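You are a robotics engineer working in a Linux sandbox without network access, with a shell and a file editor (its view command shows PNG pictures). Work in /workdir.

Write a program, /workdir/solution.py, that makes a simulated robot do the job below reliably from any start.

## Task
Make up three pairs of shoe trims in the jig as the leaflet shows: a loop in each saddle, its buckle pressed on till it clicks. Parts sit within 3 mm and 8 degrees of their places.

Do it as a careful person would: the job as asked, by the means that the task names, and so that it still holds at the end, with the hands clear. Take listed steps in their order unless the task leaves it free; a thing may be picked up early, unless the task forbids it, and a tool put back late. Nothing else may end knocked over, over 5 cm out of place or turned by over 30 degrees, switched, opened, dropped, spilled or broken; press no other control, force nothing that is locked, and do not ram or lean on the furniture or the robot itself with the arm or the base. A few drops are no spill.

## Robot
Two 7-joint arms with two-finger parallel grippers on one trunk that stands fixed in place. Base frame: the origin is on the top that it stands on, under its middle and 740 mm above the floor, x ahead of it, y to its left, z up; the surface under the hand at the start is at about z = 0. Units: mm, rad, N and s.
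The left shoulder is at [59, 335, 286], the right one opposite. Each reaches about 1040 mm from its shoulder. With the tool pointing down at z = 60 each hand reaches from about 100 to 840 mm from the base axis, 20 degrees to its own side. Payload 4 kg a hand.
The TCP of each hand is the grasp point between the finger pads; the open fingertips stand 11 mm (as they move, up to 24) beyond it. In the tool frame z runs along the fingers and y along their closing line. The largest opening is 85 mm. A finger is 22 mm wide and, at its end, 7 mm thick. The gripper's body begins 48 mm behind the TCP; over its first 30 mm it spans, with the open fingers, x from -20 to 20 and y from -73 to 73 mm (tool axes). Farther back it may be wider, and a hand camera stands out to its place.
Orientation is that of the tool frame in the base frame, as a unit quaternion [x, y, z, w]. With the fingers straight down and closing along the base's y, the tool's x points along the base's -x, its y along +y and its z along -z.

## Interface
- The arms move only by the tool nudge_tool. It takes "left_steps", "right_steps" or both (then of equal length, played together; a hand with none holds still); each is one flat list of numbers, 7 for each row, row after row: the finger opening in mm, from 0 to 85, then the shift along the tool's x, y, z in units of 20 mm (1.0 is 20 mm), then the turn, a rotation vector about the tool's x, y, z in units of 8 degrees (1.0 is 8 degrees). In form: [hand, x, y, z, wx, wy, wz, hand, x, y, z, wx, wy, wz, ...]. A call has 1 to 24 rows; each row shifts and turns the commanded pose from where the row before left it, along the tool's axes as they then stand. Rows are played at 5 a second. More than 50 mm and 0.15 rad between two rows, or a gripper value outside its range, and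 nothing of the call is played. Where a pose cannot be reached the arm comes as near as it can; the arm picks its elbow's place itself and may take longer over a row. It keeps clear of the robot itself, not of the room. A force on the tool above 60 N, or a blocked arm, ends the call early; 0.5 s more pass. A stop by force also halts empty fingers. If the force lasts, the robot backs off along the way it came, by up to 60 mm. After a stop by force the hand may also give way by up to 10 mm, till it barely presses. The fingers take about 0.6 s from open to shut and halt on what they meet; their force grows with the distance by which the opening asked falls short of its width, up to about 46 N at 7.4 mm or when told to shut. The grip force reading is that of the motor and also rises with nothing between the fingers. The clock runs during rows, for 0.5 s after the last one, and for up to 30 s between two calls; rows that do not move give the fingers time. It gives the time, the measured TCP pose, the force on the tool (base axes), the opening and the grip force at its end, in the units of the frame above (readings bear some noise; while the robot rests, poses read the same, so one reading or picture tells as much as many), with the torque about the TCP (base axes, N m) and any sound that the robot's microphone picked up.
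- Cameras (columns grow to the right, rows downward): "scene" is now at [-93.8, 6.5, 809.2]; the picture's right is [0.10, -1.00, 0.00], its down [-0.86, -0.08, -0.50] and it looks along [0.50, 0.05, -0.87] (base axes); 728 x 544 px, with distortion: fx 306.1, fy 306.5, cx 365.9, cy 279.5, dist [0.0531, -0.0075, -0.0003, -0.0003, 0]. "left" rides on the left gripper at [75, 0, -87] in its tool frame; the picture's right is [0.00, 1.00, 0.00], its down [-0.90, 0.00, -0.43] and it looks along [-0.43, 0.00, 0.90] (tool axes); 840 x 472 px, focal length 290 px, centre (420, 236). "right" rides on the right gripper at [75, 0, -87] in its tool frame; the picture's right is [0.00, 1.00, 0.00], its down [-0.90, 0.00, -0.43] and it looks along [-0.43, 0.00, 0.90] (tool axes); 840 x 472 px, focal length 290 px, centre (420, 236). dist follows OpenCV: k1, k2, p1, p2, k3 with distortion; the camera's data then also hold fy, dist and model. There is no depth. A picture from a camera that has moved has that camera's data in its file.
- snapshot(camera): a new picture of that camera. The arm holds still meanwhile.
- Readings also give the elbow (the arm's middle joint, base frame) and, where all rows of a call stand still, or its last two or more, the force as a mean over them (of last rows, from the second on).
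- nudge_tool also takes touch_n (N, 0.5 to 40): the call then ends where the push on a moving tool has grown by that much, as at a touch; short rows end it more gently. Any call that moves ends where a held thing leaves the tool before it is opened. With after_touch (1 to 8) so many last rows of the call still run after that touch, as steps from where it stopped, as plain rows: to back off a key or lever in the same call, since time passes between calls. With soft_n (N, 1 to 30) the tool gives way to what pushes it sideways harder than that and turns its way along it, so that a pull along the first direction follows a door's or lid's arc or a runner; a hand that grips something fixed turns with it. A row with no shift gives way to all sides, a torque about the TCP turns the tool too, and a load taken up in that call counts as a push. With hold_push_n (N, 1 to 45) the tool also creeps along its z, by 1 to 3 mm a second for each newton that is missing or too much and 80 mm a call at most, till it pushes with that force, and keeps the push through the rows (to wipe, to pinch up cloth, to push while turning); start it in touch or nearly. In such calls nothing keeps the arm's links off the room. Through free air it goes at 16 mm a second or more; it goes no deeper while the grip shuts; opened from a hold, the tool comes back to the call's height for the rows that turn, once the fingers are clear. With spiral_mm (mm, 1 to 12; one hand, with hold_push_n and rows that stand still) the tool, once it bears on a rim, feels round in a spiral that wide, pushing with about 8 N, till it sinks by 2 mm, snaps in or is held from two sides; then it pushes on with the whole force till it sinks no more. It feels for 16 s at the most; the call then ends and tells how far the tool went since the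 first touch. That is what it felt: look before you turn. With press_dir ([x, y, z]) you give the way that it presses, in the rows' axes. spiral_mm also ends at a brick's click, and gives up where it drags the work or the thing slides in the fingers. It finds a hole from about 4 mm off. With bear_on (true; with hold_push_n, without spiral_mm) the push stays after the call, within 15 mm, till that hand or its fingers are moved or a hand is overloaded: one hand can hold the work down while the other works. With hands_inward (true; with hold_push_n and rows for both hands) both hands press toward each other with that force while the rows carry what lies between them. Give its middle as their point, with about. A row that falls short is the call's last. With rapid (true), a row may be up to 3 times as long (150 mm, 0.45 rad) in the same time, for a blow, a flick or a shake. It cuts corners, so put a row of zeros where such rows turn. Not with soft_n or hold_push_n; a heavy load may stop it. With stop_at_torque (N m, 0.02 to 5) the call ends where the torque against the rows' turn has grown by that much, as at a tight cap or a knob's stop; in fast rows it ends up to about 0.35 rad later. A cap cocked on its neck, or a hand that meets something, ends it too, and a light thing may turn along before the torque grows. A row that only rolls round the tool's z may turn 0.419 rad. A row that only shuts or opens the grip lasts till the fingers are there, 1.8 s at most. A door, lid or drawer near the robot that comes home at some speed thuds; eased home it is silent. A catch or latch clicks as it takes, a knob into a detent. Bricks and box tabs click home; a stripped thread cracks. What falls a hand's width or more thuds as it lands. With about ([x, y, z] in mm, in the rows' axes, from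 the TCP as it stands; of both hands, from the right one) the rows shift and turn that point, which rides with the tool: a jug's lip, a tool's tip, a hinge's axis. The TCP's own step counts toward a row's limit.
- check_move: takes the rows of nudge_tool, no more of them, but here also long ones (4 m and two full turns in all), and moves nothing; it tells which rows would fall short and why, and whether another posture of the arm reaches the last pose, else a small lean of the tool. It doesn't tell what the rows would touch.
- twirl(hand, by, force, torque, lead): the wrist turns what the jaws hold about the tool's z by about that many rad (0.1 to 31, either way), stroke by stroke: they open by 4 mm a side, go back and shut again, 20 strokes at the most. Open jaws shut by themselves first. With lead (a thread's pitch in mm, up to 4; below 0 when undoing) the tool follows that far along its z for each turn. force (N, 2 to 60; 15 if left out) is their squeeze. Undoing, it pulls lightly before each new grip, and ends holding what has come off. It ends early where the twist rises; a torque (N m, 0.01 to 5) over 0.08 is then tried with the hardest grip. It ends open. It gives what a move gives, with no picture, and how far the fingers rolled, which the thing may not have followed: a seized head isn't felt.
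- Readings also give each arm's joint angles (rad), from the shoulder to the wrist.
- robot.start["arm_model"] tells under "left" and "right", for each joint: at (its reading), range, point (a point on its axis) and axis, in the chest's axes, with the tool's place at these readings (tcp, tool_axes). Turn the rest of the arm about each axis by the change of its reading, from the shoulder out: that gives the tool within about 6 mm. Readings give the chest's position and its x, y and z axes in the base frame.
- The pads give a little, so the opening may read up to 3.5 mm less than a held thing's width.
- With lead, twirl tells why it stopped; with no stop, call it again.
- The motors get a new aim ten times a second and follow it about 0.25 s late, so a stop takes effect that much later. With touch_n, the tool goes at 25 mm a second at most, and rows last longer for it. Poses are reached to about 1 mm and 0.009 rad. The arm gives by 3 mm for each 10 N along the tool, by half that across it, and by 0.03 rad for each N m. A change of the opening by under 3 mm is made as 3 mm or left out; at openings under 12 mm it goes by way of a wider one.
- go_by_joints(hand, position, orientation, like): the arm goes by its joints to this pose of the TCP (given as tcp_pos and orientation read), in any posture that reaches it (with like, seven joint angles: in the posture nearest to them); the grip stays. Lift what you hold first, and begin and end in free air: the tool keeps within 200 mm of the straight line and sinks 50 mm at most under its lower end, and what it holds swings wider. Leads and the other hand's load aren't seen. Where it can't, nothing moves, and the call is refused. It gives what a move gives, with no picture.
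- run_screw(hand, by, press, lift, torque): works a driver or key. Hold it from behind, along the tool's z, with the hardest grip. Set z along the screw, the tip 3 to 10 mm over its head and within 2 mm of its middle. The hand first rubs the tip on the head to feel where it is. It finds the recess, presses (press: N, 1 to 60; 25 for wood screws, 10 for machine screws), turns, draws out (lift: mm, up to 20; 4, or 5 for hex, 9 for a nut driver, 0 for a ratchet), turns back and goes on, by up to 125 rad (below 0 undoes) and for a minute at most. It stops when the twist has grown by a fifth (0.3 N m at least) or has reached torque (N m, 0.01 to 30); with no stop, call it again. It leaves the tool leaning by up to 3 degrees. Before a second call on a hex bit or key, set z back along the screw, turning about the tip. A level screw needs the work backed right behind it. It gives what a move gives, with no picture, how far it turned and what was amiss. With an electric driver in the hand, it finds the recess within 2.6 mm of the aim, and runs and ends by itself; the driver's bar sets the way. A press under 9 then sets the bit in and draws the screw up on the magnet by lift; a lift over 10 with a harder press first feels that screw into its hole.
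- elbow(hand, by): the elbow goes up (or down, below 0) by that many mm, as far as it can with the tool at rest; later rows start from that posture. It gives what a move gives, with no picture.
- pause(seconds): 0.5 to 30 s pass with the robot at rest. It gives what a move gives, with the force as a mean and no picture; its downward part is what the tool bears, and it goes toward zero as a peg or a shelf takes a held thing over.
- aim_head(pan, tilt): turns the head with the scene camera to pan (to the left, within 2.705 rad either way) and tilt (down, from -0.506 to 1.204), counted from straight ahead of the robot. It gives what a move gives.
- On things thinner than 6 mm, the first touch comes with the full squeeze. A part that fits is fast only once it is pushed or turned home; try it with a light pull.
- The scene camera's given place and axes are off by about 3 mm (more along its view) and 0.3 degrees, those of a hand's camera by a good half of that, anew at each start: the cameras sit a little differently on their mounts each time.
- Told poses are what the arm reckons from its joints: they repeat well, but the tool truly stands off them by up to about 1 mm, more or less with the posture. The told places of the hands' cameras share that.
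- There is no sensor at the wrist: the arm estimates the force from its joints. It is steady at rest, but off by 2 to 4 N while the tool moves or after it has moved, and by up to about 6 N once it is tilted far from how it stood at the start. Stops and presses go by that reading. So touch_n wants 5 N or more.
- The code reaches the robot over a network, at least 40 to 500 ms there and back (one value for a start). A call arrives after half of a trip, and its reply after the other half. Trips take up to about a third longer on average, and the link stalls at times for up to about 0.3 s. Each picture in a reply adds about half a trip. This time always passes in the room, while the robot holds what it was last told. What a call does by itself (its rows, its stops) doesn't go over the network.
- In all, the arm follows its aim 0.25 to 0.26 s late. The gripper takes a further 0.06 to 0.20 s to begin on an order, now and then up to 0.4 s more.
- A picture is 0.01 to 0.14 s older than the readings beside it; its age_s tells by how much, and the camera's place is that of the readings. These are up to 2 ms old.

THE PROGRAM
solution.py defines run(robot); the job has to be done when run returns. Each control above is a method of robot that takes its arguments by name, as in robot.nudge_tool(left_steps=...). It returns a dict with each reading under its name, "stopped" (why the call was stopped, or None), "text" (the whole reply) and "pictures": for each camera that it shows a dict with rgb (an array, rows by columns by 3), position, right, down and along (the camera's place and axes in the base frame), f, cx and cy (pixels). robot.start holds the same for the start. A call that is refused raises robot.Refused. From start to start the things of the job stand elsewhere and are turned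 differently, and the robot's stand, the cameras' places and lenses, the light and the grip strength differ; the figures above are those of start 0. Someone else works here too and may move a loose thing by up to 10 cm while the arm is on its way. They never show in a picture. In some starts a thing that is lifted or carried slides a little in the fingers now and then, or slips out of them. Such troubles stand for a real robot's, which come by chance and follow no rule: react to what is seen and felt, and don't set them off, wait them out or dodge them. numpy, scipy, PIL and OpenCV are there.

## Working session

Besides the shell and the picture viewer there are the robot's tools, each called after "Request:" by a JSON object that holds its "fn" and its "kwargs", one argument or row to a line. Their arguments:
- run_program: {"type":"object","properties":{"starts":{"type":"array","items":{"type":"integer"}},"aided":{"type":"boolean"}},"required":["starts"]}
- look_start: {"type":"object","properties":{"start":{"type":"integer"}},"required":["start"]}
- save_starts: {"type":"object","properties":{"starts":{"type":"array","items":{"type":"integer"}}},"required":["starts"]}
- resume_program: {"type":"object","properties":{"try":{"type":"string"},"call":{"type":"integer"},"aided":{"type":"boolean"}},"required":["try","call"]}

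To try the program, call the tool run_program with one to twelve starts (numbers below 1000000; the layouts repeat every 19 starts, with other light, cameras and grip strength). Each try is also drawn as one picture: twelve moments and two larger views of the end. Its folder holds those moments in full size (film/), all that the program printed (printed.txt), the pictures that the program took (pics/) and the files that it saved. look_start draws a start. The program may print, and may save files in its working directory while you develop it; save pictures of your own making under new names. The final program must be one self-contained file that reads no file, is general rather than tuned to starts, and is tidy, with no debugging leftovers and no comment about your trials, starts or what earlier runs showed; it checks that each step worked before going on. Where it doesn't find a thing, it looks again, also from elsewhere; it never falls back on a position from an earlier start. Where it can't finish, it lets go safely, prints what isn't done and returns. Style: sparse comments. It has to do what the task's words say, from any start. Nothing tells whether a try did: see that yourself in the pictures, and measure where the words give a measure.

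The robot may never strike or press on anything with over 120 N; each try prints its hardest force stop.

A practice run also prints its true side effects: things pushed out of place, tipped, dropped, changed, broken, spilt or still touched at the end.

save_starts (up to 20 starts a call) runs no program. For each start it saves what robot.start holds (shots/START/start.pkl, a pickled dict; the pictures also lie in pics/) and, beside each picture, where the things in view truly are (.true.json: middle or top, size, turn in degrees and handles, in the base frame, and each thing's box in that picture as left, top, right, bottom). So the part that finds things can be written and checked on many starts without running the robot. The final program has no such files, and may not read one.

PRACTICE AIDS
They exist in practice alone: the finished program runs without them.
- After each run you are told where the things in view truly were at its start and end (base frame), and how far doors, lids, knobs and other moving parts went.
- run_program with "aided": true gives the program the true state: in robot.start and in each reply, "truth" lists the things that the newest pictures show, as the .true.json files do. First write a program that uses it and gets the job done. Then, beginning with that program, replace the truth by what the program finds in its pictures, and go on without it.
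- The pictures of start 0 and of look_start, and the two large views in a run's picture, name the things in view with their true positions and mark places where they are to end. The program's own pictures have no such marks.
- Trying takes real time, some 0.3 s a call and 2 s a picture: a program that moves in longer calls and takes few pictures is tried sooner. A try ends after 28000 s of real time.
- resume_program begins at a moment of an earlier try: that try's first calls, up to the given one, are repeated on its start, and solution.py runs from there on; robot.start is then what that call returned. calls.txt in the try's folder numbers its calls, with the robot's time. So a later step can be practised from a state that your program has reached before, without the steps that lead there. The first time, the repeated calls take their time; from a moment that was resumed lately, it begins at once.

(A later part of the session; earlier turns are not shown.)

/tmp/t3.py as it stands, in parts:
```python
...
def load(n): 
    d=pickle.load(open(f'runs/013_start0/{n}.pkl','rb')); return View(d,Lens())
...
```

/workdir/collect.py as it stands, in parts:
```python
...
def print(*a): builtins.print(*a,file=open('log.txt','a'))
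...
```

```bash
cd /workdir && python - <<'E'
import json
d=json.load(open('shots/1/pics/000_scene.true.json')); 
print(type(d)); 
for t in (d if isinstance(d,list) else d['things'])[:30]: print({k:v for k,v in t.items() if k!='box'})
E
```

```text
<class 'dict'>
{'name': 'slotted loop', 'centre': [167.0, 132.0, 6.0], 'size': [66.0, 29.0, 12.0], 'yaw': 88.0, 'tilt': 178, 'foot_top_z': [-1.0, 13.0]}
{'name': 'slotted loop', 'centre': [208.0, 238.0, 9.0], 'size': [66.0, 29.0, 12.0], 'yaw': 158.0, 'tilt': 13, 'foot_top_z': [0.0, 18.0]}
{'name': 'slotted loop', 'centre': [353.0, 213.0, 12.0], 'size': [66.0, 29.0, 12.0], 'yaw': 179.0, 'tilt': 153, 'foot_top_z': [0.0, 25.0]}
{'name': 'slotted loop', 'centre': [168.0, 397.0, 6.0], 'size': [66.0, 29.0, 12.0], 'yaw': -167.0, 'tilt': 0, 'foot_top_z': [0.0, 12.0]}
{'name': 'slotted loop', 'centre': [443.0, 381.0, 6.0], 'size': [66.0, 29.0, 12.0], 'yaw': -35.0, 'tilt': 0, 'foot_top_z': [0.0, 12.0]}
{'name': 'slotted loop', 'centre': [206.0, 37.0, 18.0], 'size': [66.0, 29.0, 12.0], 'yaw': -92.0, 'tilt': 0, 'foot_top_z': [12.0, 24.0]}
{'name': 'pronged buckle', 'centre': [157.0, -175.0, 23.0], 'size': [56.0, 29.0, 9.0], 'yaw': -3.0, 'tilt': 0, 'foot_top_z': [18.0, 27.0]}
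{'name': 'pronged buckle', 'centre': [249.0, -57.0, 23.0], 'size': [56.0, 29.0, 9.0], 'yaw': -2.0, 'tilt': 0, 'foot_top_z': [18.0, 27.0]}
{'name': 'pronged buckle', 'centre': [160.0, -55.0, 23.0], 'size': [56.0, 29.0, 9.0], 'yaw': -1.0, 'tilt': 0, 'foot_top_z': [18.0, 27.0]}
{'name': 'pronged buckle', 'centre': [248.0, -116.0, 23.0], 'size': [56.0, 29.0, 9.0], 'yaw': 0.0, 'tilt': 0, 'foot_top_z': [18.0, 27.0]}
{'name': 'pronged buckle', 'centre': [158.0, -115.0, 23.0], 'size': [56.0, 29.0, 9.0], 'yaw': 1.0, 'tilt': 0, 'foot_top_z': [18.0, 27.0]}
{'name': 'pronged buckle', 'centre': [247.0, -176.0, 23.0], 'size': [56.0, 29.0, 9.0], 'yaw': 2.0, 'tilt': 0, 'foot_top_z': [18.0, 27.0]}
{'name': 'leaflet', 'centre': [529.0, 34.0, 133.0], 'size': [420.0, 193.0, 265.0], 'yaw': -91.0, 'tilt': 0, 'foot_top_z': [0.0, 265.0]}
{'name': 'buckle rest', 'centre': [203.0, -116.0, 9.0], 'size': [160.0, 190.0, 18.0], 'yaw': -91.0, 'tilt': 0, 'foot_top_z': [0.0, 18.0]}
{'name': 'punch stand', 'centre': [330.0, 560.0, 22.0], 'size': [132.0, 84.0, 44.0], 'yaw': -90.0, 'tilt': 0, 'foot_top_z': [0.0, 44.0]}
{'name': 'loop rest', 'centre': [305.0, 320.0, 9.0], 'size': [160.0, 190.0, 18.0], 'yaw': -90.0, 'tilt': 0, 'foot_top_z': [0.0, 18.0]}
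```

```bash
cd /workdir && cat > /tmp/ls.py <<'E'
import json,glob
for n in list(range(0,21))+[36,39,58,1017]:
    ts={}; jig=None
    for f in glob.glob(f'/workdir/shots/{n}/pics/*.true.json'):
        d=json.load(open(f)); d=d['things']
        for t in d:
            if t['name'] in('slotted loop','pronged buckle'): ts[tuple(t['centre'])]=t
            elif 'jig' in t['name']: jig=t['centre']
    L=[t for t in ts.values() if t['name']=='slotted loop']; B=[t for t in ts.values() if t['name']!='slotted loop']
    odd=[(t['name'][0],[int(x) for x in t['centre']],round(t['yaw']),t['tilt']) for t in ts.values() if t['tilt']>6 or (t['name'][0]=='p' and abs(t['centre'][2]-22.6)>1.5) or (t['name'][0]=='s' and abs(t['centre'][2]-24)>2.5)]
    print(n,n%19,len(L),len(B),str(odd).replace("'",'').replace(', ',','))
E
python /tmp/ls.py
```

```text
0 0 6 6 [(s,[364,112,21],-100,6),(s,[374,234,15],-141,17),(s,[222,-106,12],19,11),(s,[368,330,6],0,0),(s,[265,328,6],-172,0)]
1 1 6 6 [(s,[167,132,6],88,178),(s,[208,238,9],158,13),(s,[353,213,12],179,153),(s,[168,397,6],-167,0),(s,[443,381,6],-35,0),(s,[206,37,18],-92,0)]
2 2 6 6 [(s,[236,313,6],64,0),(s,[171,153,6],-87,0),(s,[436,47,6],-63,0),(s,[308,288,6],94,0)]
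3 3 6 6 [(s,[140,267,15],-176,17),(s,[369,338,9],137,6),(s,[159,153,12],-173,12),(s,[224,185,15],-85,17),(s,[219,387,6],159,0),(s,[312,165,15],79,6)]
4 4 6 6 [(s,[406,392,15],-165,17),(s,[174,176,12],35,12),(s,[168,-23,6],15,0),(s,[182,315,13],112,13),(s,[224,382,16],-168,11),(s,[321,404,16],-133,10)]
5 5 6 6 [(s,[137,-57,12],138,12),(s,[146,156,6],72,0),(s,[225,233,15],-116,17),(s,[333,290,6],173,0),(s,[141,20,12],3,12)]
6 6 6 6 [(s,[308,314,15],-95,17),(s,[391,305,6],-141,0),(s,[425,-87,12],35,12),(s,[197,-16,12],-60,12),(s,[268,147,15],-131,18),(s,[428,39,6],-85,0)]
7 7 6 6 [(s,[378,176,6],-82,0),(s,[191,391,6],-145,0),(s,[131,243,9],127,13),(s,[143,13,12],-14,12),(s,[130,124,12],55,12)]
8 8 6 6 [(s,[165,306,6],104,0),(s,[469,400,12],97,30),(s,[391,260,15],59,17),(s,[413,171,12],111,11),(s,[216,450,6],-44,0),(s,[484,299,9],73,6)]
9 9 6 6 [(s,[284,382,9],-146,6),(s,[131,253,6],-79,0),(s,[264,174,6],-167,0),(s,[369,119,12],118,12),(s,[375,357,15],55,18),(s,[399,262,12],8,13)]
10 10 6 6 [(s,[426,207,6],72,0),(s,[167,367,6],29,0),(s,[173,119,6],-98,0),(s,[332,366,10],-179,15),(s,[323,-68,15],84,6)]
11 11 6 6 [(s,[166,39,6],-140,0),(s,[176,125,6],-116,0),(s,[289,385,6],-19,0),(s,[385,149,14],7,8),(s,[397,384,6],158,0),(s,[303,298,18],-175,26)]
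12 12 6 6 [(s,[227,302,6],114,0),(s,[134,148,20],17,7),(s,[217,207,16],95,7),(s,[420,-77,12],104,12),(s,[245,76,11],3,21),(s,[300,213,12],-145,14)]
13 13 6 6 [(s,[413,-313,13],-107,12),(s,[395,-124,6],108,0),(s,[134,-398,6],7,0),(s,[319,-190,13],-1,35),(s,[144,-114,6],-124,0),(s,[254,-120,16],83,6)]
14 14 6 6 [(s,[245,174,16],89,8),(s,[178,243,9],142,7),(s,[407,351,6],-155,0),(s,[235,363,6],-130,0),(s,[191,15,12],-124,12),(s,[399,114,11],-41,10)]
15 15 6 6 [(s,[432,225,6],-64,0),(s,[360,429,9],146,13),(s,[185,52,12],38,12),(s,[165,185,6],-17,0),(s,[423,308,6],96,0),(s,[169,342,6],-137,0)]
16 16 6 6 [(s,[355,362,6],139,0),(s,[143,393,6],-14,0),(s,[127,251,6],70,0),(s,[367,232,9],86,12),(s,[278,333,15],103,6),(s,[196,268,16],114,7)]
17 17 6 6 [(s,[168,172,6],79,0),(s,[307,240,18],-23,11),(s,[365,337,9],-116,12),(s,[415,-14,13],89,34),(s,[449,289,6],1,0),(s,[220,290,15],68,5)]
18 18 6 6 [(s,[167,394,6],-42,0),(s,[427,322,6],98,0),(s,[376,212,13],-3,31),(s,[250,477,6],-78,0),(s,[347,-10,12],158,12)]
19 0 6 6 [(s,[364,112,21],-100,6),(s,[374,234,15],-141,17),(s,[222,-106,12],19,11),(s,[368,330,6],0,0),(s,[265,328,6],-172,0)]
20 1 6 6 [(s,[167,132,6],88,178),(s,[208,238,9],158,13),(s,[353,213,12],179,153),(s,[168,397,6],-167,0),(s,[443,381,6],-35,0),(s,[206,37,18],-92,0)]
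36 17 6 6 [(s,[168,172,6],79,0),(s,[307,240,18],-23,11),(s,[365,337,9],-116,12),(s,[415,-14,13],89,34),(s,[449,289,6],1,0),(s,[220,290,15],68,5)]
39 1 6 6 [(s,[167,132,6],88,178),(s,[208,238,9],158,13),(s,[353,213,12],179,153),(s,[168,397,6],-167,0),(s,[443,381,6],-35,0),(s,[206,37,18],-92,0)]
58 1 6 6 [(s,[167,132,6],88,178),(s,[208,238,9],158,13),(s,[353,213,12],179,153),(s,[168,397,6],-167,0),(s,[443,381,6],-35,0),(s,[206,37,18],-92,0)]
1017 10 6 6 [(s,[426,207,6],72,0),(s,[167,367,6],29,0),(s,[173,119,6],-98,0),(s,[332,366,10],-179,15),(s,[323,-68,15],84,6)]
```

```bash
cd /workdir && grep -h "REFUSED" runs/024_*/log.txt | sed 's/.*go_by_joints//; s/\[.*\]//' | sort | uniq -c; for r in runs/024_*; do echo $r $(grep -c " pick [lr]" $r/log.txt) picks; grep -h "left the\|slipp\|thud" $r/log.txt | grep -v "nudge_tool 2 " | cut -c1-170 | head -12; done; cat ex9.py
```

```text
     11   it found no way there; nothing moved
runs/024_start1 32 picks
   #567 nudge_tool  stopped: stopped in row 7 (right hand): the held thing left the tool; the commanded pose is now the measured one heard: None
   #649 go_by_joints  stopped: stopped (left hand): the held thing left the tool; the commanded pose is now the measured one heard: None
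   #1918 nudge_tool  stopped: stopped in row 4 (left hand): the held thing left the tool; the commanded pose is now the measured one heard: None
   #2195 nudge_tool  stopped: stopped in row 5 (left hand): the held thing left the tool; the commanded pose is now the measured one heard: None
runs/024_start13 28 picks
   #479 nudge_tool  stopped: stopped in row 2 (left hand): the held thing left the tool; the commanded pose is now the measured one heard: None
runs/024_start2 13 picks
runs/024_start3 12 picks
runs/024_start5 13 picks
runs/024_start8 14 picks
   #136 go_by_joints  stopped: stopped (right hand): the held thing left the tool; the commanded pose is now the measured one heard: None
   #201 go_by_joints  stopped: stopped (left hand): the held thing left the tool; the commanded pose is now the measured one heard: None
def run(robot):
    arm=Arm(robot,'right'); near=np.array([313,-204,23.])
    goto(arm,pose(near+100*Z)@DOWN)
    for lift,k in ((1.0,3),(1.0,7),(1.0,14),(.3,3),(.3,7),(.3,14),(-.5,3),(-.5,7),(-.5,14),(1.8,3)):
        B,t=truth(robot,arm,near); near=B[:3,3].copy(); floor=18 if near[2]>20 else 6
        B[2,3]=floor
        tool=B@spin(Z,np.pi/2)@DOWN
        if tool[:3,0]@arm.tool[:3,0]<0: tool=tool@spin(Z,np.pi)
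        tool=pose(Z*(fingertip(55)+lift)+[-1,-.3,0])@tool
        arm.grip(66); arm.slide(pose(Z*20)@tool); arm.slide(tool,step=3); z0=arm.tool[2,3]
        arm.grip(55-k); a=(arm.width,G(arm),arm.tool[2,3]-z0,F(arm)[2])
        arm.slide(pose(Z*25)@tool,step=8); B2,t2=truth(robot,arm,near+25*Z)
        print(lift,k,'z0 %.1f'%z0,np.array(a),'lifted',arm.width,G(arm),t2['centre'],t2['tilt'],t2['yaw'])
        arm.slide(pose(Z*.5)@tool,step=4); arm.grip(66); arm.slide(pose(Z*70)@tool)
```

```bash
cd /workdir && cat runs/025_start0/printed.txt; cat runs/026_start0/printed.txt | head -20; ls runs/025_start0 runs/025_start0/film; ./lg 024_start1 560 570 10; ./lg 024_start13 470 500 20
```

```text
1.0 3 z0 38.1 [50.7  6.9  2.2  7.3] lifted 52.0 0.0 [313.0, -204.0, 23.0] 0 -11.0
1.0 7 z0 38.7 [46.3  4.2  3.3  8. ] lifted 48.4 0.1 [314.0, -204.0, 23.0] 0 -12.0
1.0 14 z0 38.4 [39.5  5.   6.  19.1] lifted 41.1 0.0 [313.0, -204.0, 23.0] 0 -13.0
0.3 3 z0 38.2 [50.7  6.7  2.1  6.4] lifted 52.0 0.1 [314.0, -204.0, 23.0] 0 -13.0
0.3 7 z0 38.2 [48.1  0.4  3.8  2.9] lifted 48.1 0.0 [313.0, -204.0, 23.0] 0 -13.0
0.3 14 z0 37.0 [40.  10.   6.8 20.2] lifted 40.8 0.1 [313.0, -203.0, 23.0] 0 -14.0
-0.5 3 z0 38.0 [52.5  0.6  1.5  3.8] lifted 52.0 0.1 [314.0, -202.0, 23.0] 0 -15.0
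-0.5 7 z0 36.5 [49.7 16.6  4.3 14.7] lifted 48.4 0.1 [314.0, -202.0, 23.0] 0 -15.0
-0.5 14 z0 36.7 [40.3 10.8  6.9 18.1] lifted 41.1 0.1 [314.0, -201.0, 23.0] 0 -15.0
1.8 3 z0 39.3 [52.5  0.7  0.4  2.8] lifted 52.5 0.0 [313.0, -201.0, 23.0] 0 -15.0
dropped [307.0, -236.0, 11.0] -10.0 0
 touch [ 306.8 -234.7   38.7] [-0.2 -1.5  1.7]
 dragged 90.04373547807347 True [ 395.6 -250.8   31.5] [ 0.3 -0.2  0.6] None None
 now [337.0, -241.0, 10.0] -10.0 2
dropped [300.0, -295.0, 11.0] -24.0 0
 touch [ 300.2 -295.    38.7] [ 1.  -2.   2.5]
 dragged 86.69214726681005 True [ 385.3 -310.1   32.3] [-1.  -0.8  0.1] None None
 now [327.0, -300.0, 10.0] -23.0 2
dropped [297.0, -297.0, 15.0] -17.0 9
 touch [ 297.1 -296.9   42.5] [ 0.4 -1.2  2.9]
 dragged 89.2992741705128 True [ 383.8 -312.7   39.7] [-3.5 -0.5  8.9] None None
 now [373.0, -311.0, 12.0] -17.0 3
dropped [214.0, -248.0, 23.0] -8.0 0
 touch [ 241.8 -230.9   79.5] [ 0.4 -2.2  2.9]
 dragged 179.54707837620566 True [ 397.5 -247.5   62. ] [ 0.3 -2.2  1.4] None None
 now [337.0, -241.0, 10.0] -10.0 2
runs/025_start0:
calls.txt
film
film.png
pics
printed.txt
solution.py

runs/025_start0/film:
00_0s.png
01_12s.png
02_23s.png
03_35s.png
04_48s.png
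05_60s.png
06_77s.png
07_88s.png
08_99s.png
09_112s.png
10_125s.png
11_137s.png
 #560 pick right w66 lean 41
 #561 held w60.0  [3.5 0.4 19.4] pitch 139.1 roll 2.0 | was  [2.1 -0.4 19. ] pitch 137.8 roll 0.0 err [2.9 -1.9 -0.5] 0.4 tilt 179
 REFUSED 563 go_by_joints [145.2 68.2 100.6] it found no way there; nothing moved
 #563 FAIL lay_aside 1251 right [145.2 68.2 24.6] y-28.4 t130.9 at [174.5 -39. 150. ] w 60.0
 #563 FAIL lay_aside 1251 right [151.3 34.5 24.6] y-58.4 t130.9 at [174.5 -39. 150. ] w 60.0
 REFUSED 564 go_by_joints [351.3 -165.5 190.6] it found no way there; nothing moved
 #564 FAIL lay_aside 1251 right [351.3 -165.5 24.6] y-58.4 t130.9 at [174.5 -39. 150. ] w 60.0
 #564 FAIL lay_aside 1251 right [360.3 -156.9 24.6] y91.6 t130.9 at [174.5 -39. 150. ] w 60.0
 REFUSED 565 go_by_joints [366.3 -28.3 166.4] it found no way there; nothing moved
 #565 FAIL lay_aside 1251 right [359.7 -203.1 24.6] y-88.4 t130.9 at [174.5 -39. 150. ] w 60.0
 #474 lower h -0.3 [267.9 -300.4 65.7] y-89.6 t180.0 off [-0. -0.4] F [-0.9, -0.9, -0.9]
 #477  30 stopped: None heard: snap
 #479   2 (left hand): the held thing left the tool; the commanded pose is now the measured one 
 #479 press True
#479 t1020 choose gold buckle [182. -512.4 22.7] y161.1 t0.0
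 #485 inspect right 0.67 [182.7 -512. 22.7] y162.7 t0.0 err [1.7 -0. -0.3] 0.7 tilt 0
 #493 pick right w29 lean 6
 #494 held w28.9  [-0.3 0.4 21.2] pitch -5.9 roll -0.1 | was  [0. 0.3 21.2] pitch -5.9 roll -0.1 err [0.3 -0.5 0.9] 0.6 tilt 0
 #496 held w28.9  [-0.7 1. 21.2] pitch -5.9 roll -0.1 | was  [-0.3 0.4 21.2] pitch -5.9 roll -0.1 err [0.9 -1.1 0.6] 0.2 tilt 0
 #499 lower h 2.0 [270.6 -364. 59. ] y0.5 t174.1 off [-0.2 -0.4] F [-0.7, 1.7, 1.5]
 #500 insert True [0.7 -0.6 1.5] w 28.9
```

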